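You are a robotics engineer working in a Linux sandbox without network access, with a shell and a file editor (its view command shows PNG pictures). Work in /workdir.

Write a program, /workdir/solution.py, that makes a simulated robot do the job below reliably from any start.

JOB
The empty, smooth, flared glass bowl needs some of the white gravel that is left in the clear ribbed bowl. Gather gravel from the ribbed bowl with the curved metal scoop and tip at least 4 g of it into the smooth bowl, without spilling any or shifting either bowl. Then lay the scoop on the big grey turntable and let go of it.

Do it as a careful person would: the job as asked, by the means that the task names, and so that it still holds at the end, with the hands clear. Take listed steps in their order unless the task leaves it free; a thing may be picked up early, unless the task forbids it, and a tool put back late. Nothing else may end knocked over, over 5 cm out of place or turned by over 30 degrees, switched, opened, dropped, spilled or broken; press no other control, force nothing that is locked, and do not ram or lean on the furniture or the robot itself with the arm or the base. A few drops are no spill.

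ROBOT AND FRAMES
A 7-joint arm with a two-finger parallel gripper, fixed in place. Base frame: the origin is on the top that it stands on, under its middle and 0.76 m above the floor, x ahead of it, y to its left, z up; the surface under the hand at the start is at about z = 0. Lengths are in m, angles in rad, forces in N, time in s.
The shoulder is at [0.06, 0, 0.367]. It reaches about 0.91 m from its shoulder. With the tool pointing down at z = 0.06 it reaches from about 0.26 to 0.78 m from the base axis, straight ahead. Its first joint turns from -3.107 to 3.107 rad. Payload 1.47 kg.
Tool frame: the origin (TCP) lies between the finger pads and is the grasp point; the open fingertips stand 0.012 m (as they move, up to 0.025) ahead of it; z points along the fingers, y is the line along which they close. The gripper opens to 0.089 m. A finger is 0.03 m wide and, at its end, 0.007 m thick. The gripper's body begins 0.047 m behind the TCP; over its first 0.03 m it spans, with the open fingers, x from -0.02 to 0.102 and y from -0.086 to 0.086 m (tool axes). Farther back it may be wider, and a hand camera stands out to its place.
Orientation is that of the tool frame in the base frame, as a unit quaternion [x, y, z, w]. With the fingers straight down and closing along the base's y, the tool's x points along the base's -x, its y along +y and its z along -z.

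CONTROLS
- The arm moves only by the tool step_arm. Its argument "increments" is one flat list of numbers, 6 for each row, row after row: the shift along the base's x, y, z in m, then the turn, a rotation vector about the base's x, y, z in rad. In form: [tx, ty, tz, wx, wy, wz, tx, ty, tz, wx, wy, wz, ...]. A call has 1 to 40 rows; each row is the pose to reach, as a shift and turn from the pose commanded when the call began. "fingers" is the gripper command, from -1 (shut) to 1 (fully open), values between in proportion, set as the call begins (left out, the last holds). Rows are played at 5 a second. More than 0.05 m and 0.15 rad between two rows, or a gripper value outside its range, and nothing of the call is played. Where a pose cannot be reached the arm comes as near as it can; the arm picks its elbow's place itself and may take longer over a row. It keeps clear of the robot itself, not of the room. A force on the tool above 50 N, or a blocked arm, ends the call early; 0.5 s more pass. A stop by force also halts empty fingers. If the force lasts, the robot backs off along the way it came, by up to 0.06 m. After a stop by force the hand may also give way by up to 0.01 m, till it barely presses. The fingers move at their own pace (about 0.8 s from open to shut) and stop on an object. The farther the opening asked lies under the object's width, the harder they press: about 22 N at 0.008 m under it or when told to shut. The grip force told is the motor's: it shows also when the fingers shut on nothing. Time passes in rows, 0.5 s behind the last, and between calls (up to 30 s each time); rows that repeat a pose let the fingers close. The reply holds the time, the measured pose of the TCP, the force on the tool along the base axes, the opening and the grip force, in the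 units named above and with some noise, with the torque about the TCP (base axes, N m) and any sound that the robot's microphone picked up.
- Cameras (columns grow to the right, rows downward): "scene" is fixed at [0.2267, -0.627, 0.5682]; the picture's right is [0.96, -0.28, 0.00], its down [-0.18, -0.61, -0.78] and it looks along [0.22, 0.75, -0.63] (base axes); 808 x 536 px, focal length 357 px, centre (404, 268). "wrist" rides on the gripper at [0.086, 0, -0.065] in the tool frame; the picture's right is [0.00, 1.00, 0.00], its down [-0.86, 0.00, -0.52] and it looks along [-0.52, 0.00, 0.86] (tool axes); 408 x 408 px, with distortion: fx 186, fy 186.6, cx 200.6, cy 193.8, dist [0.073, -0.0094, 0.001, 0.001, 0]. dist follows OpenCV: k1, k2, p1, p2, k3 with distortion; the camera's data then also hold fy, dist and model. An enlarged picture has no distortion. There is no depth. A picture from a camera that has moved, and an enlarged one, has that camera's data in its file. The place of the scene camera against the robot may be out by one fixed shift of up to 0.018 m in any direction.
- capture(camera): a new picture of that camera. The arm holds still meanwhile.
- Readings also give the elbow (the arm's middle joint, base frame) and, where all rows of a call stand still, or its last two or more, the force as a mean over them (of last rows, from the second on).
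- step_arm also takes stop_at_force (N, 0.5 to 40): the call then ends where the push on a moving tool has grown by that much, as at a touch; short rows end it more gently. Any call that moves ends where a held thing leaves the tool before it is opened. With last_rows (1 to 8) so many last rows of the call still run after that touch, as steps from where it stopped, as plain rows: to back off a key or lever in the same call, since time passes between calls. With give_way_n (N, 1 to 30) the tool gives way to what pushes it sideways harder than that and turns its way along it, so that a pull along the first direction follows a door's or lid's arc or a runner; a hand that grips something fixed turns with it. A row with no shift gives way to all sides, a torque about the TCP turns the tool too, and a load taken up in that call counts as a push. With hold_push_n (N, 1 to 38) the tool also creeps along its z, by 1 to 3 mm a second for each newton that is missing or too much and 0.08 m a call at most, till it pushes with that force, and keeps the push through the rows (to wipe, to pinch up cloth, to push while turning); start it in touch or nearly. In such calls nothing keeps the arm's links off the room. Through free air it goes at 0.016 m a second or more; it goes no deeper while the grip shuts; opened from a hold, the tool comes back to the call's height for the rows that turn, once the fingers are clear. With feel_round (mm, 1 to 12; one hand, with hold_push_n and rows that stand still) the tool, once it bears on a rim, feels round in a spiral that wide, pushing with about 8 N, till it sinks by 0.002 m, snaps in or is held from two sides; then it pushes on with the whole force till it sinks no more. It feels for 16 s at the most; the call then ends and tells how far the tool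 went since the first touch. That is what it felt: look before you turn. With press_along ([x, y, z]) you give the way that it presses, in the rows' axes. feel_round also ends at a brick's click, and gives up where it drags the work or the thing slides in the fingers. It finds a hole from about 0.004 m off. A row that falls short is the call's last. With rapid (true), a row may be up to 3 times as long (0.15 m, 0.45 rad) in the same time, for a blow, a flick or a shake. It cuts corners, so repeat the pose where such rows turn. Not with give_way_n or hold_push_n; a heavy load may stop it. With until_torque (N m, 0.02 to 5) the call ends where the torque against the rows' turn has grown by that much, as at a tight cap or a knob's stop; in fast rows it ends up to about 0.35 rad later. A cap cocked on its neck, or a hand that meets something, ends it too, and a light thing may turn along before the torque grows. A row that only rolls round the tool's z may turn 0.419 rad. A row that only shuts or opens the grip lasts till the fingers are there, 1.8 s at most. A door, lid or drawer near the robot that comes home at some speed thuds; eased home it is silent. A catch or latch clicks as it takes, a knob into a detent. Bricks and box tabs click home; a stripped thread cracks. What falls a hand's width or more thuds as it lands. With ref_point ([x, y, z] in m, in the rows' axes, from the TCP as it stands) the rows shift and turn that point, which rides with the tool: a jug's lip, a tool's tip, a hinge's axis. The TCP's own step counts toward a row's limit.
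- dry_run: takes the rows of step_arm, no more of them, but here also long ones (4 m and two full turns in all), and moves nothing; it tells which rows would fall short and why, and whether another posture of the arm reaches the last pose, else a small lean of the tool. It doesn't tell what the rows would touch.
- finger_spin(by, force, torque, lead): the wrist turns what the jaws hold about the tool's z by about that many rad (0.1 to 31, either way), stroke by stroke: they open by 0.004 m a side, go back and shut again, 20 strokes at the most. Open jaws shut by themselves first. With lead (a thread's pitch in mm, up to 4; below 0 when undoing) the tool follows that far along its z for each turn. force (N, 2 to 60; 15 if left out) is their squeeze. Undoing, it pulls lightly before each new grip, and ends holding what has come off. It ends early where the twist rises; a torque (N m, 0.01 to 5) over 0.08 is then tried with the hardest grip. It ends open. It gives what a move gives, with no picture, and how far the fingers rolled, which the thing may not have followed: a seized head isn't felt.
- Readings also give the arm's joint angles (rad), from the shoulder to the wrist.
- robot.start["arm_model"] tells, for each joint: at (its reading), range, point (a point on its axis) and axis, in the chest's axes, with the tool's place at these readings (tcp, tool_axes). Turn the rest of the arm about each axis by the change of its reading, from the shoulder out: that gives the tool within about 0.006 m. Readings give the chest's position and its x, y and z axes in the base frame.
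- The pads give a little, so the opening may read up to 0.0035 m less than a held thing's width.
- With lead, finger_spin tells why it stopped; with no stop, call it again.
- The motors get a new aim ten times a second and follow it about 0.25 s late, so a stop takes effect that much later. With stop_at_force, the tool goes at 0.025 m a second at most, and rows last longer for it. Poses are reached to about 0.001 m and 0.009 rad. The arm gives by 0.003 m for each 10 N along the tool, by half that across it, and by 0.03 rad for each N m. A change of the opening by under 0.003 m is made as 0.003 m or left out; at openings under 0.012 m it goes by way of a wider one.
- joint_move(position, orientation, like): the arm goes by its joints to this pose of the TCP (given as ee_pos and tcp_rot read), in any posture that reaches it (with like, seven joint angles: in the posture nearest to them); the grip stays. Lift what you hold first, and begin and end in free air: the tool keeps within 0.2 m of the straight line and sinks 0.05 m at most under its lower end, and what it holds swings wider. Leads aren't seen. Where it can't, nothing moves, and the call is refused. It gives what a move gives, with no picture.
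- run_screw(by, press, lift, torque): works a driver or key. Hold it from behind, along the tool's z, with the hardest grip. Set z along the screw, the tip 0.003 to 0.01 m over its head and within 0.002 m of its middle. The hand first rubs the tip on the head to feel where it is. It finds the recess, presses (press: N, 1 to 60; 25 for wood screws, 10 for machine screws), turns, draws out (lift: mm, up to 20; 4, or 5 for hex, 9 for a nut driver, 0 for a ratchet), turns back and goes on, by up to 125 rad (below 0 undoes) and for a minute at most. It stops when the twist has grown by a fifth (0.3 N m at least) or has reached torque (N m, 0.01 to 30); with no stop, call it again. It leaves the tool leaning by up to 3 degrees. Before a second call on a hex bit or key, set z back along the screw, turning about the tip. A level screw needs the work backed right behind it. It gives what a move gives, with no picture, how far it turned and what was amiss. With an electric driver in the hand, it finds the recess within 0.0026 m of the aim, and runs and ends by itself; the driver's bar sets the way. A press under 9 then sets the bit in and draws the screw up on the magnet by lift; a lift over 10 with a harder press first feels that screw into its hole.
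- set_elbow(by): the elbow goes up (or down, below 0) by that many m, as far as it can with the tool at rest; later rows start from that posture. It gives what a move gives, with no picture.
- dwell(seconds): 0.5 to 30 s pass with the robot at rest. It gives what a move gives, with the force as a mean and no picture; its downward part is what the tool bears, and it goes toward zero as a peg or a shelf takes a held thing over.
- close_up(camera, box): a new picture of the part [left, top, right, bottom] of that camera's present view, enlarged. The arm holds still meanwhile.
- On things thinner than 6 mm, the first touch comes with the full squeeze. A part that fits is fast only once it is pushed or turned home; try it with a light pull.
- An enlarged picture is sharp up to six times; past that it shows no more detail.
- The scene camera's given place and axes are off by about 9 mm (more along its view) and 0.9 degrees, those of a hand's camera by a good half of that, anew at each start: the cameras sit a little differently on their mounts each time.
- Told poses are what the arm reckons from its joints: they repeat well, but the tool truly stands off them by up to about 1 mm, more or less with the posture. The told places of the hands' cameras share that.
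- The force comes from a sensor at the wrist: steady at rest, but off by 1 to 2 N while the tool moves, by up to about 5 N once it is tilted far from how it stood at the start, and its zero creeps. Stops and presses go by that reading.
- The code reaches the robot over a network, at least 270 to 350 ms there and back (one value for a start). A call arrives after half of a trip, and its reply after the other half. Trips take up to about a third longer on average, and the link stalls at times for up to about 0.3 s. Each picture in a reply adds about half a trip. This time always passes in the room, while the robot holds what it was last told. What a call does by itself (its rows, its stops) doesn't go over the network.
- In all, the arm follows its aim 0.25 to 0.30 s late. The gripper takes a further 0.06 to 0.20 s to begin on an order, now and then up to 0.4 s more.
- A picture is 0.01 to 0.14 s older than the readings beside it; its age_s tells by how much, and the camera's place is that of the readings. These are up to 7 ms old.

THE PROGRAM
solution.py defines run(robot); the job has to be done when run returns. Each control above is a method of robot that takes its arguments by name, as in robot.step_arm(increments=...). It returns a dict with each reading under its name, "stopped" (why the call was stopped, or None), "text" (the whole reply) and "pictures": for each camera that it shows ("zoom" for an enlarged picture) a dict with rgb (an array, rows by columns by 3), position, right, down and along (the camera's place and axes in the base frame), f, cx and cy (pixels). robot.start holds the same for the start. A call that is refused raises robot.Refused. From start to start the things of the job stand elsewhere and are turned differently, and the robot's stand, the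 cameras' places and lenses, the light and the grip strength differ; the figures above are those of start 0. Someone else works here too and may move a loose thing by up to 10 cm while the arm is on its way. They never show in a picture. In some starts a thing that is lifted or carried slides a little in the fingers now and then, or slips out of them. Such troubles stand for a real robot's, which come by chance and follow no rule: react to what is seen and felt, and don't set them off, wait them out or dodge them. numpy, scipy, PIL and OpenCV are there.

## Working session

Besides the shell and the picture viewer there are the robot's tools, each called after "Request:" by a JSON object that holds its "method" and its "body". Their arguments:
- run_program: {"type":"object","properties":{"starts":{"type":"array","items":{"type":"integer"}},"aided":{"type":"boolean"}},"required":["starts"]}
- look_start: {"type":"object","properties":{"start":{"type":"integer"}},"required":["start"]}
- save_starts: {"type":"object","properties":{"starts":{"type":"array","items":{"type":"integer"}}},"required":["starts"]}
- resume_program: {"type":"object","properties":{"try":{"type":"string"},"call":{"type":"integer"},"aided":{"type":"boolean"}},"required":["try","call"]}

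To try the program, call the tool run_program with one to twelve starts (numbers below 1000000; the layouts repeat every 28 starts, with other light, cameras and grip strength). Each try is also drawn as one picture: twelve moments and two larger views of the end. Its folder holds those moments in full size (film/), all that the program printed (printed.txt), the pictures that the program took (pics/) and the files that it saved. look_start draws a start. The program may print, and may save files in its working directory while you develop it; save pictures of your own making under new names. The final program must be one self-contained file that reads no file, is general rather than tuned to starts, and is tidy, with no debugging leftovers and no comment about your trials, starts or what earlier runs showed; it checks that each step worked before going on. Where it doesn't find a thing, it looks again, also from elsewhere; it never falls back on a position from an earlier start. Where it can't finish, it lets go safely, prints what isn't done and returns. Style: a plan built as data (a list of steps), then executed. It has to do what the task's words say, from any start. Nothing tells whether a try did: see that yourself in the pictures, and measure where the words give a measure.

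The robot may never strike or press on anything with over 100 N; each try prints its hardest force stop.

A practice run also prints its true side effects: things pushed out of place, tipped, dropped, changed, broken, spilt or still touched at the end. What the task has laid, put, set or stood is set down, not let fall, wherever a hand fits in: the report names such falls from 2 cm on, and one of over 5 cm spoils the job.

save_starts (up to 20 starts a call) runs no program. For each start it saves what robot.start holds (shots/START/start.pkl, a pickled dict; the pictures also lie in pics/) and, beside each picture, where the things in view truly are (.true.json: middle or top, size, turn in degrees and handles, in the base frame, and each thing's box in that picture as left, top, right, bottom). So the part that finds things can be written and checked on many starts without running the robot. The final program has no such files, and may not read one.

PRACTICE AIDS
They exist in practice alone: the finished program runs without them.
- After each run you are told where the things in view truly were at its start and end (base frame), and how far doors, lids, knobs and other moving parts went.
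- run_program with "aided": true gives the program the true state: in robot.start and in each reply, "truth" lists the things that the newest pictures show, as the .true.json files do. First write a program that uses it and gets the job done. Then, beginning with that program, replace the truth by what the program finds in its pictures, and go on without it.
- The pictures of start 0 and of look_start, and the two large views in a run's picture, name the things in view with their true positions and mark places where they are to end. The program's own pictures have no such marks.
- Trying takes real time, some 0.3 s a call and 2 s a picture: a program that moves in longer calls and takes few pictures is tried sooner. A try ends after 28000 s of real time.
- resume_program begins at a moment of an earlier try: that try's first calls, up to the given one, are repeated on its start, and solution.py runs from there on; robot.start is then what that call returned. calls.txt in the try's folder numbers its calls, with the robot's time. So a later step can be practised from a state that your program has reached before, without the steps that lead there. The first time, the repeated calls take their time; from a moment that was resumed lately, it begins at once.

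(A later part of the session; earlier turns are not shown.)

```bash
cd /workdir; ls; ls dev; wc -l dev/*.py; cat dev/build.sh
```

```text
__pycache__
dev
dev_030
dev_handle_grip
lay.py
pics
runs
shots
solution.py
start0
base.py
build.sh
data.py
dbg.py
drv.py
dry.py
e1.py
e10.py
e2.py
e3.py
e4.py
e5.py
e6.py
e7.py
e8.py
e9.py
eyes_truth.py
fake.py
fit_scoop.py
kin.py
lg.sh
lib.py
mont.py
only_survey.py
ortho.py
p1_geom.py
p2_old.py
p2_vision.py
p3_plan.py
p4_legs.py
p5_job.py
p5_old.py
rec.py
solution_018.py
t_blade.py
t_cal.py
t_clear.py
t_far.py
t_find.py
t_grip.py
t_kin.py
t_legs.py
t_loc.py
t_loc2.py
t_peb.py
t_peb2.py
t_pres.py
t_pres2.py
t_pres3.py
t_reach.py
t_reach2.py
t_sim.py
t_slide.py
t_stroke.py
t_turn.py
x_grip.py
x_slide.py
    41 dev/base.py
    10 dev/data.py
    22 dev/dbg.py
    23 dev/drv.py
     5 dev/dry.py
    28 dev/e1.py
    16 dev/e10.py
    32 dev/e2.py
    17 dev/e3.py
    26 dev/e4.py
    29 dev/e5.py
    51 dev/e6.py
    13 dev/e7.py
    43 dev/e8.py
    25 dev/e9.py
    41 dev/eyes_truth.py
     6 dev/fake.py
    31 dev/fit_scoop.py
    24 dev/kin.py
    18 dev/lib.py
    12 dev/mont.py
     1 dev/only_survey.py
    22 dev/ortho.py
   137 dev/p1_geom.py
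   249 dev/p2_old.py
   354 dev/p2_vision.py
   249 dev/p3_plan.py
   153 dev/p4_legs.py
   489 dev/p5_job.py
   313 dev/p5_old.py
    71 dev/rec.py
  1365 dev/solution_018.py
     9 dev/t_blade.py
    11 dev/t_cal.py
    28 dev/t_clear.py
    17 dev/t_far.py
    34 dev/t_find.py
    11 dev/t_grip.py
    13 dev/t_kin.py
    20 dev/t_legs.py
    17 dev/t_loc.py
    16 dev/t_loc2.py
    19 dev/t_peb.py
    26 dev/t_peb2.py
    17 dev/t_pres.py
    20 dev/t_pres2.py
    28 dev/t_pres3.py
    22 dev/t_reach.py
    17 dev/t_reach2.py
    45 dev/t_sim.py
    12 dev/t_slide.py
    31 dev/t_stroke.py
    18 dev/t_turn.py
    35 dev/x_grip.py
    55 dev/x_slide.py
  4437 total
#!/bin/bash
cd /workdir/dev; cat p1_geom.py p3_plan.py p4_legs.py p2_vision.py p5_job.py "$@" > ../solution.py; python3 -m py_compile ../solution.py && wc -l ../solution.py
```

```bash
cd /workdir/dev; cat p1_geom.py p3_plan.py
```

```text
from contextlib import suppress
from dataclasses import dataclass
from functools import partial

import cv2
import numpy as np
from scipy.optimize import least_squares
from scipy.spatial.transform import Rotation

rad = np.radians


class Failed(Exception):
    """A step didn't work."""


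class ScoopLost(Failed):
    """The scoop is no longer in the fingers."""


# ---------------------------------------------------------------- the things

@dataclass(frozen=True)
class Thing:
    """A thing's size and looks.

    Its outline has to agree with a picture by sure to be recognised, and by near to be followed to a new place.
    grain bounds how grainy its middle looks.
    """
    name: str
    radius: float
    height: float
    sure: float
    near: float
    grain: tuple = None


RIBBED = Thing("ribbed bowl", 0.107, 0.087, 0.65, 0.72, (0.025, 1.0))
FLARED = Thing("smooth bowl", 0.089, 0.093, 0.8, 0.66)
TURNTABLE = Thing("turntable", 0.118, 0.027, 0.6, 0.6, (0.0, 0.015))
SCOOP = Thing("scoop", 0.11, 0.035, 0.77, 0.69)
THINGS = (RIBBED, TURNTABLE, FLARED, SCOOP)

PEBBLE_RADIUS = 0.004
PEBBLE_GRAMS = 0.85
WANTED_GRAMS = 4.0

# Scoop frame: x from the handle to the lip, z up, origin under the middle of its length.
SCOOP_LIP = np.array([0.1095, 0.0, 0.0])
HANDLE_HEIGHT = 0.025


# ---------------------------------------------------------------- poses

def turn(axis, angle):
    """Rotation matrices about the x (0), y (1) or z (2) axis."""
    angle = np.asarray(angle, float)
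    i, j = (axis + 1) % 3, (axis + 2) % 3
    out = np.zeros(angle.shape + (3, 3))
    out[..., axis, axis] = 1
    out[..., i, i] = out[..., j, j] = np.cos(angle)
    out[..., j, i] = np.sin(angle)
    out[..., i, j] = -np.sin(angle)
    return out


def pose(rotation, position):
    out = np.zeros(np.shape(rotation)[:-2] + (4, 4))
    out[..., :3, :3] = rotation
    out[..., :3, 3] = position
    out[..., 3, 3] = 1
    return out


def carry_points(frame, points):
    """Points given in a frame, in that frame's parent."""
    return points @ np.swapaxes(frame[..., :3, :3], -1, -2) + frame[..., None, :3, 3]


def heading(angle):
    return np.stack([np.cos(angle), np.sin(angle)], -1)


def wrap(angle):
    return (angle + np.pi) % (2 * np.pi) - np.pi


def leaning_tool(lean):
    """Tool axes with the camera on the +x side and the fingers leaning that way from straight down."""
    return turn(1, -lean) @ np.diag([1.0, -1.0, -1.0])


def key_pose(key):
    """A key is (x, y, z, azimuth, forward tilt, leftward tilt): the pose of the scoop's lip."""
    key = np.asarray(key, float)
    side = np.arctan2(key[..., 5], key[..., 4])
    tilt = np.hypot(key[..., 4], key[..., 5])
    return pose(turn(2, key[..., 3] + side) @ turn(1, tilt) @ turn(2, -side), key[..., :3])


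def grip_at(x, z, lean):
    """The tool's pose in the lip's frame when its TCP is at (x, z) of the scoop."""
    return pose(leaning_tool(lean), np.array([x, 0.0, z]) - SCOOP_LIP)


def key_steps(keys, grip, pace):
    """Tool poses along one or many lines of keys. A pace is the longest (shift, turn) of a step; each stretch may have its own."""
    keys = np.asarray(keys, float)
    out = []
    for i, (shift, angle) in enumerate(np.broadcast_to(pace, (keys.shape[-2] - 1, 2))):
        a, b = keys[..., i, :], keys[..., i + 1, :]
        probe = key_pose(np.linspace(a, b, 9)) @ grip
        length = max(8 * np.linalg.norm(np.diff(probe[..., :3, 3], axis=0), axis=-1).max(),
                     np.linalg.norm((b - a)[..., :3], axis=-1).max())
        swing = 8 * np.linalg.norm(np.diff(probe[..., :3, :3], axis=0), axis=(-2, -1)).max() / np.sqrt(2)
        count = max(1, int(np.ceil(max(length / shift, swing / angle))))
        out += [key_pose(a + (b - a) * k / count) @ grip for k in range(1, count + 1)]
    return out


def pose_key(frame):
    """The key of a pose of the lip."""
    up = frame[:3, 2]
    way, tilt = np.arctan2(up[1], up[0]), np.arccos(np.clip(up[2], -1, 1))
    level = turn(2, way) @ turn(1, -tilt) @ turn(2, -way) @ frame[:3, :3]
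    azimuth = np.arctan2(level[1, 0], level[0, 0])
    return np.r_[frame[:3, 3], azimuth, tilt * heading(way - azimuth)]


def pose_steps(first, last, shift, angle):
    """Poses on the straight way from the first to the last, no farther apart than shift and angle."""
    move = last[:3, 3] - first[:3, 3]
    spin = Rotation.from_matrix(last[:3, :3] @ first[:3, :3].T).as_rotvec()
    count = max(1, int(np.ceil(max(np.linalg.norm(move) / shift, np.linalg.norm(spin) / angle))))
    return [pose(Rotation.from_rotvec(share * spin).as_matrix() @ first[:3, :3], first[:3, 3] + share * move)
            for share in np.arange(1, count + 1) / count]


# ---------------------------------------------------------------- the arm and the room

# Balls (x, y, z, radius) in the tool frame that cover the hand, its camera, the last link and the fingers' knuckles.
HAND_BALLS = np.array([
    [0, 0.03, -0.07, 0.026], [0, -0.03, -0.07, 0.026], [0, 0, -0.115, 0.045],
    [-0.043, 0, -0.118, 0.03], [0.092, 0, -0.075, 0.025],
    [0, 0, -0.165, 0.05], [0, 0, -0.24, 0.058], [0, 0.062, -0.05, 0.018], [0, -0.062, -0.05, 0.018]])
CAMERA_BALL = 4
FINGER_BALLS = np.array([[0, 0.035, 0, 0.025], [0, -0.035, 0, 0.025]])
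WRIST_RADIUS = 0.058
LINK_RADIUS = 0.065


def gap_to_segment(points, a, b):
    ab = (b - a)[:, None]
    t = np.clip(((points - a[:, None]) * ab).sum(-1) / (ab * ab).sum(-1), 0, 1)
    return np.linalg.norm(points - a[:, None] - t[..., None] * ab, axis=-1)


def gap_to_prism(side, above):
    """Distance to an upright solid, from how far a point is beside it and above it."""
    return np.hypot(np.maximum(side, 0), np.maximum(above, 0)) + np.minimum(np.maximum(side, above), 0)


class Room:
    """What the arm has to keep off: its stand, the table, the round things and the clutter behind them."""

    def __init__(self, places, scene_camera):
        self.places = {thing: place for thing, place in places.items() if thing is not SCOOP}
        self.scene_camera = scene_camera
        self.row = None
        if RIBBED in places and TURNTABLE in places:
            along = places[TURNTABLE] - places[RIBBED]
            along = along / np.linalg.norm(along)
            back = np.array([-along[1], along[0]])
            self.row = (places[TURNTABLE], along, back * np.sign(back @ places[TURNTABLE]))

    def stand_gap(self, points):
        x, y, z = np.moveaxis(points, -1, 0)
        plate = gap_to_prism(gap_to_prism(np.abs(x) - 0.14, np.abs(y - 0.045) - 0.17), z - 0.1)
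        return np.minimum(plate, np.hypot(x + 0.1, y - 0.17) - 0.035)

    def gap_on_table(self, points):
        """How far points on the table are from the things, the stand and the bounds of the free strip."""
        xy = points[..., :2]
        origin, along, back = self.row
        behind = (xy - origin) @ back
        gaps = [np.linalg.norm(xy - place, axis=-1) - thing.radius for thing, place in self.places.items()]
        return np.min(gaps + [self.stand_gap(points), 0.42 + behind, -behind, 0.16 - (xy - origin) @ along], axis=0)

    def gap(self, points):
        xy, z = points[..., :2], points[..., 2]
        gaps = [z, self.stand_gap(points), np.linalg.norm(points - self.scene_camera, axis=-1) - 0.06]
        for thing, place in self.places.items():
            gaps.append(gap_to_prism(np.linalg.norm(xy - place, axis=-1) - thing.radius, z - thing.height))
        if self.row is None:
            far = np.linalg.norm(xy, axis=-1)
            gaps += [z - 0.25, gap_to_prism(0.55 - far, z - 0.42), 0.69 - far]
        else:
            origin, along, back = self.row
            past, behind = (xy - origin) @ along, (xy - origin) @ back
            gaps += [gap_to_prism(0.12 - behind, z - 0.13), gap_to_prism(0.16 - behind, z - 0.24),
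                     gap_to_prism(0.13 - past, z - 0.05), 0.42 - behind,
                     gap_to_prism(gap_to_prism(0.1 - behind, 0.2 - past), z - 0.45)]
        return np.min(gaps, axis=0)


class Kinematics:
    """The arm's model, for many postures at once. It follows a path with the least joint motion."""

    def __init__(self, start):
        model = start["arm_model"]
        chest = pose(np.array(start["chest axes"]).T, start["chest position"])
        self.zero = np.array(model["at"])
        self.low, self.high = np.array(model["range"]).T
        self.points = carry_points(chest, np.array(model["point"]))
        self.axes = np.array(model["axis"]) @ chest[:3, :3].T
        self.axes /= np.linalg.norm(self.axes, axis=1, keepdims=True)
        self.cross = np.swapaxes(np.cross(self.axes[:, None], np.eye(3)), 1, 2)
        self.tool = chest @ pose(Rotation.from_matrix(np.array(model["tool_axes"]).T).as_matrix(), model["tcp"])

    def forward(self, joints):
        angle = (joints - self.zero)[..., None, None]
        spins = np.eye(3) + np.sin(angle) * self.cross + (1 - np.cos(angle)) * (self.cross @ self.cross)
        rotation, shift = np.tile(np.eye(3), (len(joints), 1, 1)), np.zeros((len(joints), 3))
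        points, axes = [], []
        for i in range(7):
            points.append(rotation @ self.points[i] + shift)
            axes.append(rotation @ self.axes[i])
            rotation = rotation @ spins[:, i]
            shift = points[-1] - rotation @ self.points[i]
        return pose(rotation, shift) @ self.tool, np.stack(points, 1), np.stack(axes, 1)

    @staticmethod
    def miss(tool, aim):
        spin = aim[..., :3, :3] @ np.swapaxes(tool[:, :3, :3], 1, 2)
        axis = np.stack([spin[:, 2, 1] - spin[:, 1, 2], spin[:, 0, 2] - spin[:, 2, 0], spin[:, 1, 0] - spin[:, 0, 1]], 1)
        size = np.linalg.norm(axis, axis=1, keepdims=True) + 1e-9
        angle = np.arctan2(size, np.trace(spin, axis1=1, axis2=2)[:, None] - 1)
        return np.concatenate([aim[..., :3, 3] - tool[:, :3, 3], 0.3 * angle * axis / size], 1)

    def approach(self, joints, aim, rounds):
        for _ in range(rounds):
            tool, points, axes = self.forward(joints)
            jacobian = np.concatenate([np.cross(axes, tool[:, None, :3, 3] - points), 0.3 * axes], 2)
            square = np.swapaxes(jacobian, 1, 2) @ jacobian + 1e-4 * np.eye(6)
            step = (jacobian @ np.linalg.solve(square, self.miss(tool, aim)[..., None]))[..., 0]
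            step /= np.maximum(1, np.abs(step).max(1, keepdims=True) / 0.5)
            joints = np.clip(joints + step, self.low, self.high)
        return joints

    def ease(self, joints, aim, room):
        """How much room to spare each posture has at the aim: 0 is none, 1 is plenty."""
        tool, points, axes = self.forward(joints)
        shoulder, elbow, wrist = points[:, 1], points[:, 3], points[:, 5]
        ends = np.concatenate([carry_points(tool, HAND_BALLS[:, :3]),
                               np.stack([wrist + 0.03 * axes[:, 5], wrist - 0.03 * axes[:, 5]], 1)], 1)
        radii = np.r_[HAND_BALLS[:, 3], WRIST_RADIUS, WRIST_RADIUS]
        links = np.stack([elbow + t * (wrist - elbow) for t in (0, 0.25, 0.5, 0.75)], 1)
        foot = shoulder - [0, 0, 0.27]
        own = np.minimum(gap_to_segment(ends, foot, shoulder), gap_to_segment(ends, shoulder, elbow))
        forearm = gap_to_segment(ends[:, [CAMERA_BALL]], elbow, wrist)[:, 0]
        return np.min([
            (room.gap(ends) - radii).min(1) / 0.02,
            (room.gap(links).min(1) - LINK_RADIUS) / 0.05,
            ((own - radii).min(1) - 0.085) / 0.04,
            (gap_to_segment(links[:, 2:], foot, shoulder).min(1) - 0.085 - LINK_RADIUS) / 0.04,
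            (forearm - 0.085) / 0.03,
            (np.minimum(joints - self.low, self.high - joints).min(1) - 0.08) / 0.3,
            (joints[:, 3] - 0.6) / 0.35,
            (elbow[:, 2] - 0.33) / 0.08,
            (0.003 - np.linalg.norm(self.miss(tool, aim), axis=1)) / 0.002], axis=0)

    def free_ease(self, joints, room, load):
        """The ease in free air, where the balls that stand for the fingers or their load count too."""
        tool, points, _ = self.forward(joints)
        balls = carry_points(tool, load[:, :3])
        shoulder, elbow, wrist = points[:, 1], points[:, 3], points[:, 5]
        own = np.min([gap_to_segment(balls, a, b) for a, b in
                      ((shoulder - [0, 0, 0.27], shoulder), (shoulder, elbow), (elbow, wrist))], axis=0)
        return np.min([self.ease(joints, tool, room), ((room.gap(balls) - load[:, 3]).min(1) - 0.02) / 0.03,
                       ((own - load[:, 3]).min(1) - 0.09) / 0.04], axis=0)

    def line_ease(self, first, last, room, load):
        """The least ease on straight lines in joint space; a tight end doesn't count against its line."""
        first, last = np.broadcast_arrays(first, last)
        share = np.linspace(0, 1, int(np.abs(last - first).max() / 0.12) + 3)[:, None, None]
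        ease = self.free_ease((first + share * (last - first)).reshape(-1, 7), room, load).reshape(len(share), -1)
        return (ease + np.maximum(0, 0.4 - np.minimum(ease[0], ease[-1]))).min(0)

    def way(self, first, last, room, load):
        """Postures that lead from the first to the last one, straight or by way of a high one."""
        if self.line_ease(first[None], last[None], room, load)[0] > 0.2:
            return [last]
        random = np.random.default_rng(1)
        vias = first + random.uniform(0.2, 0.8, (1500, 1)) * (last - first)
        vias += random.normal(size=(1500, 7)) * random.uniform(0.1, 0.9, (1500, 1))
        vias = vias[self.free_ease(vias, room, load) > 0.7]
        vias = vias[np.argsort(np.linalg.norm(vias - first, axis=1) + np.linalg.norm(vias - last, axis=1))]
        for some in (vias[:40], vias[40:160]):
            if len(some):
                clear = np.minimum(self.line_ease(first, some, room, load), self.line_ease(some, last, room, load))
                if clear.max() > 0.2:
                    return [some[np.argmax(clear > 0.2)], last]
        return None

    def follow(self, joints, aims, room):
        """The last postures, the least ease on the way, and how far the joints went."""
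        ease, travel = np.full(len(joints), np.inf), np.zeros(len(joints))
        for aim in aims:
            moved = self.approach(joints, aim, 2)
            step = np.abs(moved - joints).max(1)
            joints, travel = moved, travel + step
            ease = np.min([ease, self.ease(joints, aim, room), (0.6 - step) / 0.25], axis=0)
        return joints, ease, travel

    def postures(self, aims, room, tries=40):
        """Distinct clear postures at each of the aims, with the index of their aim and their ease."""
        which = np.repeat(np.arange(len(aims)), tries)
        spread = np.random.default_rng(0).uniform(-1, 1, (len(which), 7))
        joints = np.array([0, 0.3, 0, 1.9, 0, 0.5, 0]) + spread * [0.9, 0.6, 1.2, 0.8, 2.8, 1.6, 2.8]
        joints[:, 0] += np.arctan2(aims[which, 1, 3], aims[which, 0, 3])
        joints = self.approach(np.clip(joints, self.low, self.high), aims[which], 25)
        ease = self.ease(joints, aims[which], room)
        keep = distinct(np.flatnonzero(ease > 0), ease, np.c_[which, np.round(joints / 0.7)])
        return joints[keep], which[keep], ease[keep]


def distinct(indices, worth, kinds):
    """The best index of each kind, best first."""
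    indices = indices[np.argsort(-worth[indices], kind="stable")]
    return indices[np.sort(np.unique(kinds[indices], axis=0, return_index=True)[1])]


@dataclass
class Route:
    """A way for the scoop in a grip through some legs: the first and last posture, and the keys of each leg."""
    grip: np.ndarray
    first: np.ndarray
    last: np.ndarray
    key: np.ndarray
    ease: float
    cost: float = 0.0
    legs: tuple = ()

    @property
    def worth(self):
        return min(self.ease, 1.0) - self.cost


def ease_of(routes):
    return routes[0].ease if routes else -1.0


def routes_from(kinematics, room, grip, keys, near, tries=30):
    """Routes that begin at the keys in any clear posture; those far from the posture near cost more."""
    keys = np.array(keys)
    joints, which, ease = kinematics.postures(key_pose(keys) @ grip, room, tries)
    return [Route(grip, q, q, keys[i], e, 0.05 * np.linalg.norm(q - near)) for q, i, e in zip(joints, which, ease)]


def extend_routes(kinematics, room, routes, leg, width=60):
    """Go on from each route by each option of a leg, and keep the best of those that are clear.

    leg(key) lists its options as (cost, keys), all with the same number of keys.
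    """
    options = [(route, *option) for route in routes for option in leg(route.key)]
    if not options:
        return []
    grip = routes[0].grip
    keys = np.array([np.vstack([route.key, line]) for route, _, line in options])
    joints = np.array([route.last for route, *_ in options])
    ease, travel = np.array([route.ease for route, *_ in options]), np.zeros(len(options))
    alive = np.arange(len(options))
    for i in range(keys.shape[1] - 1):
        aims = key_steps(keys[alive, i:i + 2], grip, (0.05, 0.16))
        joints[alive], spare, moved = kinematics.follow(joints[alive], aims, room)
        ease[alive] = np.minimum(ease[alive], spare)
        travel[alive] += moved
        alive = alive[ease[alive] > 0]
        if not len(alive):
            return []
    longer = [Route(grip, route.first, joints[i], keys[i, -1], ease[i], route.cost + cost + 0.015 * travel[i],
                    route.legs + (keys[i],))
              for i in alive for route, cost, _ in [options[i]]]
    kinds = np.c_[np.round(keys[alive, -1, 3:] / 0.1), np.round(joints[alive] / 0.7)]
    best = distinct(np.arange(len(longer)), np.array([route.worth for route in longer]), kinds)
    return [longer[i] for i in best[:width]]
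```

```bash
cd /workdir/dev; cat p4_legs.py
```

```text
# ---------------------------------------------------------------- the scoop's paths

OPEN = 0.089


@dataclass(frozen=True)
class Hold:
    """A way to take the scoop: the tool's pose in the lip's frame, the opening before, and the gaps that it shuts to."""
    grip: np.ndarray
    opening: float = OPEN
    gaps: tuple = (0.045, 0.08)


def turning_hold(x, lean, roll, side=0, **options):
    """A hold at x along the scoop; with a roll of 180 the camera is on the handle's side."""
    axis = np.array([x, 0, HANDLE_HEIGHT]) - SCOOP_LIP
    axes = turn(0, rad(side)) @ leaning_tool(rad(lean)) @ turn(2, rad(roll))
    return Hold(pose(axes, axis - (0.009 if side else 0.007 if lean else 0.003) * axes[:, 2]), **options)


# The round handle pivots between flat pads. So the working hold takes the scoop across the back of its blade,
# where it balances, with the rim across the middle of the pads.
WORKING_GRIP = grip_at(-0.003, 0.026, rad(47))
WORKING_HOLD = Hold(WORKING_GRIP)
# Holds that only serve to turn the scoop on the table, the best first.
TURNING_HOLDS = (
    [turning_hold(0.01, lean, roll) for lean, roll in ((0, 0), (25, 0), (0, 180), (-25, 180))]
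    + [turning_hold(-0.085, lean, roll, opening=0.055, gaps=(0.014, 0.025))
       for lean, roll in ((25, 0), (0, 0), (-20, 180), (0, 180), (45, 0), (-40, 180))]
    + [turning_hold(-0.08, 0, roll, side, opening=0.04, gaps=(0.014, 0.025)) for side in (20, -20) for roll in (0, 180)])
SCOOP_BALLS = np.c_[carry_points(np.linalg.inv(WORKING_GRIP), np.array([[x, 0, 0.018] for x in (-0.025, -0.065, -0.11, -0.2)])),
                    [0.04, 0.04, 0.055, 0.025]]
SCOOP_CORNERS = np.array([[0, 0, 0], [-0.02, 0.038, 0], [-0.02, -0.038, 0], [-0.075, 0.038, 0], [-0.075, -0.038, 0],
                          [-0.13, 0.038, 0], [-0.13, -0.038, 0], [-0.175, 0, 0], [-0.22, 0, 0]])
HOVER = 0.09
CARRY_HEIGHT = 0.16
CARRY_TILT = rad(-4)
AZIMUTHS = rad(np.arange(-180, 180, 15))

# Ways of the edge that cuts through the top of the gravel, as (past the bowl's middle, height, tilt).
STEEP_CUT = [(-0.03, 0.078, 66), (-0.03, 0.038, 66), (0.02, 0.034, 60), (0.045, 0.043, 36), (0.055, 0.065, 15)]
SLANT_CUT = [(-0.03, 0.078, 55), (-0.03, 0.038, 55), (0.02, 0.034, 50), (0.045, 0.043, 33), (0.055, 0.065, 14)]
SIDE_CUT = [(-0.03, 0.078, 70), (-0.025, 0.039, 70), (0.02, 0.036, 64), (0.04, 0.05, 48), (0.05, 0.075, 26)]
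# A stroke is (cost, its bearing to the left of the scoop, its cut). Sideways strokes reach farther.
STROKES = [(0, 0, STEEP_CUT), (0.1, 0, SLANT_CUT)] + [(0.006 * abs(side), side, SIDE_CUT) for side in (35, -35, 47, -47)]
# The way of the edge that the gravel runs over, as (tilt, height).
TIPPING = [(0, 0.16), (40, 0.135), (80, 0.105), (125, 0.09)]


def level_key(middle, azimuth, height):
    """The key of a level scoop whose middle is at the given place."""
    return np.r_[middle + SCOOP_LIP[0] * heading(azimuth), height, azimuth, 0, 0]


def scoop_place(key):
    return np.r_[key[:2] - SCOOP_LIP[0] * heading(key[3]), key[3]]


def carry_key(lip, azimuth):
    return np.r_[lip, CARRY_HEIGHT, azimuth, CARRY_TILT, 0]


def with_height(key, height):
    return np.r_[key[:2], height, key[3:]]


def clears_base(first, last):
    return np.linalg.norm(np.linspace(first[:2], last[:2]), axis=1).min() > 0.2


def go_over(place, turns):
    """The leg that takes the level scoop straight over a place, turning it by one of the turns."""
    return lambda key: [(0.05 * abs(by), [carry_key(place, key[3] + by)]) for by in turns if clears_base(key, place)]


def lower_onto(middle, floor, azimuths):
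    """The leg that takes the scoop over a place, sets it down level there, and raises the hand."""
    return lambda key: [(0.05 * abs(by), [level_key(middle, key[3] + by, height) for height in (0.135, floor, 0.135)])
                        for by in wrap(azimuths - key[3]) if clears_base(key, middle)]


def edge_key(edge, point, azimuth, tilt, side):
    """The key that puts a point of the blade's edge at a point of the room, with the scoop tilted toward a bearing."""
    attitude = np.r_[azimuth, rad(tilt) * heading(side)]
    return np.r_[point - key_pose(np.r_[0, 0, 0, attitude])[:3, :3] @ edge, attitude]


def stroke_through(bowl, deeper):
    """The leg that draws the scoop through the gravel and lifts it out level."""
    def leg(key):
        azimuth, options = key[3], []
        for cost, side, cut in STROKES:
            sine, way = np.sin(rad(side)), azimuth + rad(side)
            edge = np.array([-0.024 * sine ** 2, 0.039 * sine, 0.007 + 0.019 * sine ** 2])
            keys = [edge_key(edge, np.r_[bowl + past * heading(way), height - deeper], azimuth, tilt, rad(side))
                    for past, height, tilt in cut]
            out = np.r_[bowl + 0.06 * heading(azimuth), 0.115, azimuth, 0, 0]
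            options.append((cost, [with_height(keys[0], 0.125), *keys, out, carry_key(out[:2], azimuth)]))
        return options
    return leg


def tip_into(bowl):
    """The leg that tips the scoop over a bowl, ahead or to a side, and then lifts it away."""
    def leg(key):
        options = []
        for side in rad([0, 35, -35, 60, -60]):
            edge = np.array([-0.008, 0.033 * np.sin(side), 0.028])
            for drift in rad([0, 45, -45]):
                keys = [edge_key(edge, np.r_[bowl, height], key[3] + drift * (tilt / TIPPING[-1][0]) ** 2, tilt, side)
                        for tilt, height in TIPPING]
                options.append((0.1 * abs(side) + 0.05 * abs(drift), [*keys, with_height(keys[-1], 0.16)]))
        return options
    return leg


def down_and_up(low, high):
    """The leg that lowers the scoop, or the hand that is to take it, and raises it again."""
    return lambda key: [(0, [with_height(key, low), with_height(key, high)])]


def slide_keys(middle, azimuth, shift, by):
    """The scoop's way just over the table, as it shifts and turns about its middle."""
    return np.array([level_key(middle + np.sqrt(share) * shift, azimuth + share * by, 0.006)
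                     for share in np.linspace(0, 1, 9) ** 1.5])


def better_rests(kinematics, room, middle, azimuth):
    """Near ways over the table, as (cost, keys), that end where the working grip has plenty of room."""
    shifts = [np.zeros(2)] + [far * heading(way) for far in (0.04, 0.08, 0.13, 0.19) for way in AZIMUTHS[::2]]
    moves = [(shift, by) for shift in shifts for by in rad(np.arange(-180, 181, 20))]
    ways = np.array([slide_keys(middle, azimuth, *move) for move in moves])
    points = carry_points(key_pose(ways), SCOOP_CORNERS)
    gaps = room.gap_on_table(points).min(2)
    free = np.flatnonzero((gaps.min(1) > np.minimum(gaps[:, 0] - 0.003, 0.018)) & (gaps[:, -1] > 0.035))
    if not len(free):
        return []
    rests = key_pose([with_height(ways[i, -1], 0) for i in free]) @ WORKING_GRIP
    joints, which, ease = kinematics.postures(rests, room, tries=10)
    lifts = [pose(np.eye(3), [0, 0, height]) @ rests[which] for height in np.linspace(0, CARRY_HEIGHT, 4)[1:]]
    best = np.zeros(len(free))
    np.maximum.at(best, which, np.minimum(ease, kinematics.follow(joints, lifts, room)[1]))
    costs = [(2 * np.linalg.norm(moves[i][0]) + 0.08 * abs(moves[i][1]) + 1 - min(spare, 1), i)
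             for i, spare in zip(free, best) if spare > 0.6]
    return [(cost, ways[i]) for cost, i in sorted(costs)[:60]]


def slide_along(ways):
    """The leg that moves the scoop along one of the ways, sets it down and raises the hand."""
    return lambda key: [(cost, [*way, with_height(way[-1], 0), with_height(way[-1], HOVER)]) for cost, way in ways]
```

```bash
cd /workdir/dev; cat p5_job.py
```

```text
# ---------------------------------------------------------------- moving

SLOW, GENTLE, STEADY, BRISK, FAST = (0.007, 0.045), (0.013, 0.07), (0.016, 0.065), (0.03, 0.12), (0.042, 0.135)


def finger_command(gap):
    return float(np.clip(2 * gap / OPEN - 1, -1, 1))


class Arm:
    """The robot's moves, each of them checked."""

    def __init__(self, robot):
        self.robot = robot
        self.reading = robot.start
        self.kinematics = Kinematics(robot.start)
        self.holding = None

    @property
    def joints(self):
        return np.array(self.reading["joint angles"])

    @property
    def tool(self):
        return pose(Rotation.from_quat(self.reading["tcp_rot"]).as_matrix(), self.reading["ee_pos"])

    @property
    def balls(self):
        return SCOOP_BALLS if self.holding else FINGER_BALLS

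    def has(self, hold):
        return hold.gaps[0] < self.reading["finger_gap"] < hold.gaps[1]

    def note(self, reading):
        self.reading = reading
        if self.holding and not self.has(self.holding):
            self.holding = None
            raise ScoopLost("the scoop has left the fingers")

    def try_rows(self, aims, **options):
        """Go through the tool poses, and tell whether the last one was reached."""
        for first in range(0, len(aims), 40):
            now = self.tool
            rows = [np.r_[aim[:3, 3] - now[:3, 3], Rotation.from_matrix(aim[:3, :3] @ now[:3, :3].T).as_rotvec()]
                    for aim in aims[first:first + 40]]
            self.note(self.robot.step_arm(increments=np.ravel(rows).tolist(), **options))
            if self.reading["stopped"]:
                return False
        return np.linalg.norm(Kinematics.miss(self.tool[None], aims[-1])) < 0.012

    def try_keys(self, keys, grip, pace, **options):
        """Go from where the tool is to the first key, and on along the others."""
        aims = pose_steps(self.tool, key_pose(keys[0]) @ grip, *np.ravel(pace)[:2]) + key_steps(keys, grip, pace)
        return self.try_rows(aims, **options)

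    def along(self, keys, grip, pace, **options):
        if not self.try_keys(keys, grip, pace, **options):
            raise Failed(f"the arm stopped short ({self.reading['stopped'] or 'out of reach'})")

    def rise_to(self, height):
        aim = self.tool
        if aim[2, 3] < height:
            aim[2, 3] = height
            self.try_rows(pose_steps(self.tool, aim, *BRISK))

    def open_to(self, gap):
        self.holding = None
        self.try_rows([self.tool], fingers=finger_command(gap))

    def close(self, hold):
        self.open_to(0)
        if not self.has(hold):
            raise Failed("the fingers missed the scoop")
        self.holding = hold

    def swing(self, last, piece=0.9):
        """Go by the joints to a posture, in pieces short enough to keep to the straight line between the postures."""
        first = self.joints
        count = int(np.ceil(np.abs(last - first).max() / piece))
        for joints in np.linspace(first, last, count + 1)[1:]:
            tool = self.kinematics.forward(joints[None])[0][0]
            try:
                self.note(self.robot.joint_move(position=tool[:3, 3].tolist(), like=joints.tolist(),
                                                orientation=Rotation.from_matrix(tool[:3, :3]).as_quat().tolist()))
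            except self.robot.Refused:
                if piece > 0.3:
                    self.swing(joints, piece / 4)
                elif not self.try_rows(pose_steps(self.tool, tool, *BRISK)):
                    raise Failed("the arm found no way there")
            if self.reading["stopped"]:
                raise Failed(f"the arm was stopped ({self.reading['stopped']})")

    def travel(self, goal, room):
        """Go to a posture if there is a clear way, and tell whether there was."""
        way = self.kinematics.way(self.joints, goal, room, self.balls)
        for posture in way or []:
            self.swing(posture)
        return way is not None


# ---------------------------------------------------------------- the job

# A look is (the place looked at, the camera's height, the ways that it may face).
SURVEY = ([(0.62 * heading(way), 0.56, way + rad([0, 20, -20])) for way in rad([20, -25, 65])]
          + [(far * heading(rad(way)), 0.56, AZIMUTHS[::2])
             for far, way in ((0.75, 45), (0.75, 0), (0.42, 40), (0.42, -45), (0.45, 90), (0.42, 0), (0.75, 80))])
CARRY_TURNS = rad(np.arange(-120, 121, 20))
ROOMY = 0.35
CLEAR_HEIGHT = 0.26


class Job:
    """What is known of the table, and the steps of the job."""

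    def __init__(self, robot):
        self.arm = Arm(robot)
        self.kinematics = self.arm.kinematics
        self.eyes = Eyes(self.arm)
        self.places = {}
        self.sought = set(THINGS)
        self.load = 0
        self.grams_seen = 0.0
        self.grams_added = 0.0
        self.short_strokes = 0

    # What is known

    @property
    def room(self):
        return Room(self.places, self.eyes.scene_camera)

    @property
    def served(self):
        """Whether the smooth bowl holds enough, with a margin for pebbles miscounted."""
        return self.grams_seen + self.grams_added >= 1.25 * WANTED_GRAMS

    @property
    def laid(self):
        return (not self.arm.holding and SCOOP not in self.sought
                and np.linalg.norm(self.places[SCOOP][:2] - self.places[TURNTABLE]) < 0.05)

    @property
    def needs_scoop(self):
        return not self.arm.holding and not (self.served and self.laid)

    @property
    def needs_stroke(self):
        return not self.served and not self.load

    @property
    def sits_well(self):
        """Whether the scoop has slid so little that it is safe in the fingers for a stroke and the tipping."""
        _, _, droop, _, roll = np.abs(self.eyes.slide)
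        return droop < rad(10) and roll < rad(19)

    def floor_at(self, place):
        on_turntable = TURNTABLE in self.places and np.linalg.norm(place[:2] - self.places[TURNTABLE]) < TURNTABLE.radius
        return TURNTABLE.height if on_turntable else 0.0

    def scoop_key(self, height):
        scoop = self.places[SCOOP]
        return level_key(scoop[:2], scoop[2], self.floor_at(scoop) + height)

    # Getting about

    def routes(self, grip, legs, starts=None, tries=30):
        """Clear routes through the legs, from one of the starting keys or else from where the arm is."""
        joints, room = self.arm.joints, self.room
        if starts is None:
            routes = [Route(grip, joints, joints, pose_key(self.arm.tool @ np.linalg.inv(grip)), 1.0)]
        else:
            routes = routes_from(self.kinematics, room, grip, starts, joints, tries)
        for leg in legs:
            routes = extend_routes(self.kinematics, room, routes, leg)
        return routes

    def upright_routes(self, legs, starts=None):
        """Routes for the scoop as it sits in the fingers. The hand undoes as much of its roll as it has room for."""
        axis, roll = axis_in_tool(self.eyes.slide[None])[0], self.eyes.slide[4]
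        best = []
        for share in (0, 0.5, 1):
            left = share * np.clip(roll, -rad(20), rad(20))
            best = max(best, self.routes(np.linalg.inv(axis @ rolled(-left) @ LIP_FROM_AXIS), legs, starts), key=ease_of)
            if ease_of(best) > 0.2:
                break
        return best

    def begin(self, routes):
        """Travel to the start of the best route that can be got to, and return that route."""
        for route in routes[:8]:
            if self.arm.travel(route.first, self.room):
                return route
        raise Failed("there is no clear way")

    def look_at(self, place, height=0.42, ways=AZIMUTHS[::2]):
        """Point the hand's camera down at a place, with the fingers and a held scoop out of the line of sight."""
        way, back = (part.ravel() for part in np.meshgrid(ways, [0, 0.1, 0.2]))
        turns = turn(2, way) @ leaning_tool(rad(-5 if self.arm.holding else 25) + np.arctan2(back, height))
        cameras = np.c_[place[:2] - back[:, None] * heading(way), np.full(len(way), height)]
        joints, which, _ = self.kinematics.postures(pose(turns, cameras - turns @ WRIST_CAMERA), self.room, 12)
        ease = self.kinematics.free_ease(joints, self.room, self.arm.balls)
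        worth = np.minimum(ease, 0.8) - 0.1 * np.linalg.norm(joints - self.arm.joints, axis=1) - 2 * back[which]
        return any(self.arm.travel(joints[i], self.room) for i in np.argsort(-worth)[:6] if ease[i] > 0)

    # Looking

    def see(self, thing, leeway=np.inf):
        """Bring a thing's place up to date, and return the view.

        It is a failure if the thing has moved by more than the leeway, or isn't seen although its place is in sight.
        """
        view, before = self.eyes.table_view(), self.places[thing]
        floor, least = (self.floor_at(before), 0.5) if thing is SCOOP else (0.0, 0.25)
        place = self.eyes.follow(view, thing, before, least, floor)
        if place is None:
            if view.share_seen(outline_at(thing, before, floor)) < least:
                return view
            self.sought.add(thing)
            raise Failed(f"the {thing.name} isn't seen where it was")
        self.places[thing] = place
        if np.linalg.norm(place[:2] - before[:2]) + 0.1 * np.abs(wrap(place[2:] - before[2:])).sum() > leeway:
            if not self.load:
                self.sought.add(thing)
            raise Failed(f"the {thing.name} has moved")
        return view

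    def see_from_above(self, thing):
        if not self.look_at(self.places[thing]):
            raise Failed(f"the {thing.name} can't be looked at")
        return self.see(thing)

    def looks(self, leads):
        """Where to look: where the sought things were last seen, then all over the table, following up leads."""
        yield from [(self.places[thing], 0.48) for thing in THINGS if thing in self.sought and thing in self.places]
        for i, look in enumerate(SURVEY):
            yield look
            for thing in THINGS:
                if i >= 2 and thing in self.sought and thing in leads:
                    yield leads.pop(thing)[0], 0.48

    def find_things(self):
        self.arm.rise_to(CLEAR_HEIGHT if self.places else 0.4)
        leads = {}
        for look in self.looks(leads):
            if self.look_at(*look):
                view = self.eyes.table_view()
                for thing in [thing for thing in THINGS if thing in self.sought]:
                    place, agreement = self.eyes.identify(view, thing, self.floor_at)
                    if agreement >= thing.sure:
                        self.places[thing] = place
                        self.sought.remove(thing)
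                    elif agreement > leads.get(thing, (None, 0.8 * thing.sure))[1]:
                        leads[thing] = place, agreement
            if not self.sought:
                return
        raise Failed("not seen: " + ", ".join(thing.name for thing in THINGS if thing in self.sought))

    # Taking the scoop

    def grasp(self, hold):
        """From over the scoop, bring the open fingers down round it, looking on the way, and shut them."""
        for height, opening in ((0.05, OPEN), (0.0, hold.opening)):
            self.see(SCOOP, leeway=0.025)
            self.arm.along([self.scoop_key(height)], hold.grip, STEADY, stop_at_force=8, fingers=finger_command(opening))
        self.arm.close(hold)

    def taking_routes(self):
        floor = self.floor_at(self.places[SCOOP])
        return self.routes(WORKING_GRIP, [down_and_up(floor, CARRY_HEIGHT)], [self.scoop_key(HOVER)], tries=100)

    def present_scoop(self):
        """If the working hold has no room where the scoop lies, turn and shift the scoop on the table."""
        scoop = self.places[SCOOP]
        if self.floor_at(scoop) or any(route.ease > ROOMY for route in self.taking_routes()):
            return
        legs = [down_and_up(0, 0.006), slide_along(better_rests(self.kinematics, self.room, scoop[:2], scoop[2]))]
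        ways = [(route.worth - 0.06 * i, i, route) for i, hold in enumerate(TURNING_HOLDS)
                for route in self.routes(hold.grip, legs, [self.scoop_key(HOVER)])[:1]]
        if not ways:
            return
        _, i, route = max(ways)
        hold, keys = TURNING_HOLDS[i], self.begin([route]).legs[1]
        self.grasp(hold)
        self.arm.along(keys[1:-1], hold.grip, STEADY)
        self.places[SCOOP] = scoop_place(keys[-1])
        self.arm.open_to(hold.opening)
        self.arm.along(keys[-1:], hold.grip, BRISK)
        self.arm.open_to(OPEN)

    def take_scoop(self):
        """Shut the fingers on the scoop, see that it sits well in them, and lift it."""
        routes = self.taking_routes()
        onward = routes
        for leg in [] if self.served else self.gravel_legs(AZIMUTHS)[:2]:
            onward = extend_routes(self.kinematics, self.room, onward, leg)
        self.begin([route for route in onward if route.ease > ROOMY][:4] + routes)
        self.grasp(WORKING_HOLD)
        self.eyes.slide = np.zeros(5)
        if not self.eyes.watch_blade(self.eyes.view()) or not self.sits_well:
            self.arm.open_to(OPEN)
            raise Failed("the scoop sits badly in the fingers")
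        self.arm.along([with_height(self.scoop_key(0), 0.13)], WORKING_GRIP, STEADY)

    # Moving the gravel

    def gravel_legs(self, turns):
        ribbed, flared = self.places[RIBBED], self.places[FLARED]
        return [go_over(ribbed, turns), stroke_through(ribbed, deeper=0.004 * min(self.short_strokes, 2)),
                go_over(flared, CARRY_TURNS), tip_into(flared)]

    def bring_scoop(self):
        """Bring the scoop level over the gravel: straight there, or else in a posture that has more room."""
        routes = self.upright_routes(self.gravel_legs(AZIMUTHS))
        if ease_of(routes) < ROOMY:
            starts = [carry_key(self.places[RIBBED], way) for way in AZIMUTHS]
            routes = max(routes, self.upright_routes(self.gravel_legs([0]), starts), key=ease_of)
        route = self.begin(routes)
        if not np.allclose(*route.legs[0]):
            self.arm.along(route.legs[0], route.grip, FAST)
        self.see(RIBBED, leeway=0.025)

    def gather(self):
        """Draw the scoop through the top of the gravel, gently enough to leave the bowl in its place."""
        if not self.sits_well:
            raise Failed("the scoop has slid in the fingers")
        route = self.begin(self.upright_routes(self.gravel_legs(rad([0, 10, -10]))))
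        keys, grip = route.legs[1], route.grip
        self.load = 1
        self.arm.along(keys[:4], grip, [FAST, BRISK, SLOW])
        if not self.arm.try_keys(keys[3:5], grip, SLOW, stop_at_force=7):
            stuck = pose_key(self.arm.tool @ np.linalg.inv(grip))
            keys[4:6, :2] = stuck[:2]
            keys[4:6, 2] += 0.005
        self.arm.along(keys[4:], grip, [GENTLE, GENTLE, STEADY, STEADY])
        self.load = self.eyes.count_load()
        if not self.load:
            self.short_strokes += 1
            raise Failed("the scoop came up empty")

    def tip_over(self, bowl):
        """Carry the gravel level to a bowl, and tip it in from just over the rim."""
        before = self.places[bowl]
        route = self.begin(self.upright_routes([go_over(before, CARRY_TURNS), tip_into(before)]))
        keys, grip = route.legs[1], route.grip
        self.arm.along([route.legs[0][0], *keys[:3]], grip, BRISK)
        self.see(bowl, leeway=0.02)
        keys[:, :2] += self.places[bowl] - before
        self.arm.along([*keys[2:5], *[keys[4]] * 3], grip, BRISK)
        for _ in range(2):
            if not self.eyes.count_load():
                break
            self.arm.try_rows([key_pose(with_height(keys[4], keys[4, 2] + up)) @ grip for up in (0.015, 0, 0.015, 0, 0, 0)])
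        self.load = 0
        self.arm.along(keys[5:], grip, BRISK)

    def tip(self):
        """Tip the load into the smooth bowl. A heap has a good quarter more pebbles than show."""
        grams = 1.25 * PEBBLE_GRAMS * self.load
        self.tip_over(FLARED)
        self.grams_added += grams

    def tip_back(self):
        self.tip_over(RIBBED)

    def measure(self):
        view = self.see_from_above(FLARED)
        self.grams_seen = PEBBLE_GRAMS * self.eyes.count_pebbles(view, self.places[FLARED])
        self.grams_added = 0.0
        if not self.served:
            self.short_strokes += 1
            raise Failed(f"only about {self.grams_seen:.0f} g show in the smooth bowl")

    # Putting the scoop down

    def set_down(self, middle, azimuths):
        """Lower the level scoop till it touches, open the fingers and draw the hand up."""
        floor = self.floor_at(middle)
        legs = [lower_onto(middle, floor, azimuths)]
        routes = self.routes(WORKING_GRIP, legs)
        if ease_of(routes) < ROOMY:
            starts = [level_key(middle, way, CARRY_HEIGHT) for way in azimuths]
            routes = max(routes, self.routes(WORKING_GRIP, legs, starts), key=ease_of)
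        start, over, key, _ = self.begin(routes).legs[0]
        self.arm.along([start, over, with_height(key, floor + 0.03)], WORKING_GRIP, [FAST, BRISK])
        if floor:
            self.see(TURNTABLE, leeway=0.02)
        self.arm.try_keys([with_height(key, floor - 0.015)], WORKING_GRIP, SLOW, stop_at_force=3)
        if (self.arm.tool @ np.linalg.inv(WORKING_GRIP))[2, 3] > floor + 0.012:
            raise Failed("the scoop met something on the way down")
        self.places[SCOOP] = scoop_place(key)
        self.arm.open_to(OPEN)
        self.arm.rise_to(CLEAR_HEIGHT)

    def lay_scoop(self):
        self.set_down(self.places[TURNTABLE], AZIMUTHS)

    def put_back(self):
        self.set_down(self.places[SCOOP][:2], self.places[SCOOP][2:])

    def check_scoop(self):
        self.see_from_above(SCOOP)
        if not self.laid:
            raise Failed("the scoop doesn't lie on the turntable")

    # When something has gone wrong

    def recover(self, trouble):
        """Draw the hand up. Unless it has the scoop in the working hold, open it and count the scoop as lost."""
        if isinstance(trouble, ScoopLost):
            self.places[SCOOP] = np.r_[self.arm.tool[:2, 3], 0]
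        if self.arm.holding is WORKING_HOLD:
            self.arm.rise_to(0.2)
            return
        self.load = 0
        self.sought.add(SCOOP)
        self.arm.open_to(max(self.arm.reading["finger_gap"] + 0.01, 0.05))
        self.arm.rise_to(CLEAR_HEIGHT)
        self.arm.open_to(OPEN)


@dataclass(frozen=True)
class Step:
    """A step of the plan: it is done where it is needed, and may fail so many times before the job is given up."""
    aim: str
    action: callable
    needed: callable = lambda job: True
    tries: int = 4


PLAN = [
    Step("tip the gravel back, to be free to look round", Job.tip_back, lambda job: job.load and job.sought),
    Step("put the scoop back, to take it anew", Job.put_back,
         lambda job: job.arm.holding and job.needs_stroke and not job.sits_well),
    Step("find the things", Job.find_things, lambda job: job.sought, tries=2),
    Step("turn the scoop to the hand", Job.present_scoop, lambda job: job.needs_scoop),
    Step("take the scoop", Job.take_scoop, lambda job: job.needs_scoop, tries=7),
    Step("bring the scoop to the ribbed bowl", Job.bring_scoop, lambda job: job.needs_stroke, tries=5),
    Step("gather gravel from the ribbed bowl", Job.gather, lambda job: job.needs_stroke, tries=6),
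    Step("tip the gravel into the smooth bowl", Job.tip, lambda job: job.load),
    Step("see whether the smooth bowl needs more", Job.measure, lambda job: not job.served),
    Step("lay the scoop on the turntable", Job.lay_scoop, lambda job: job.arm.holding),
    Step("see that the smooth bowl holds enough", Job.measure, lambda job: job.grams_added),
    Step("see that the scoop lies on the turntable", Job.check_scoop),
]
GIVING_UP = [
    Step("tip the gravel back", Job.tip_back, lambda job: job.load),
    Step("lay the scoop on the turntable", Job.lay_scoop, lambda job: job.arm.holding),
    Step("put the scoop back on the table", Job.put_back, lambda job: job.arm.holding),
]


def carry_out(job, steps):
    """Do the steps that are still needed, in their order, up to the first that fails. Return that one, or None."""
    troubles = Failed, job.arm.robot.Refused
    for step in steps:
        try:
            if step.needed(job):
                step.action(job)
        except troubles as trouble:
            print(f"Could not {step.aim}: {trouble}.")
            try:
                job.recover(trouble)
            except troubles as further:
                with suppress(*troubles):
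                    job.recover(further)
            return step
    return None


def give_up(job):
    for step in GIVING_UP:
        carry_out(job, [step])
    if not job.served:
        print(f"Not done: only about {job.grams_seen:.0f} g of gravel were seen in the smooth bowl.")
    if not job.laid:
        print("Not done: the scoop has not been seen to lie on the turntable.")


def run(robot):
    job, failures = Job(robot), []
    while all(failures.count(step) < step.tries for step in PLAN):
        failed = carry_out(job, PLAN)
        if failed is None:
            print(f"Done: about {job.grams_seen:.0f} g of gravel show in the smooth bowl, and the scoop lies on the turntable.")
            return
        failures.append(failed)
    give_up(job)
```

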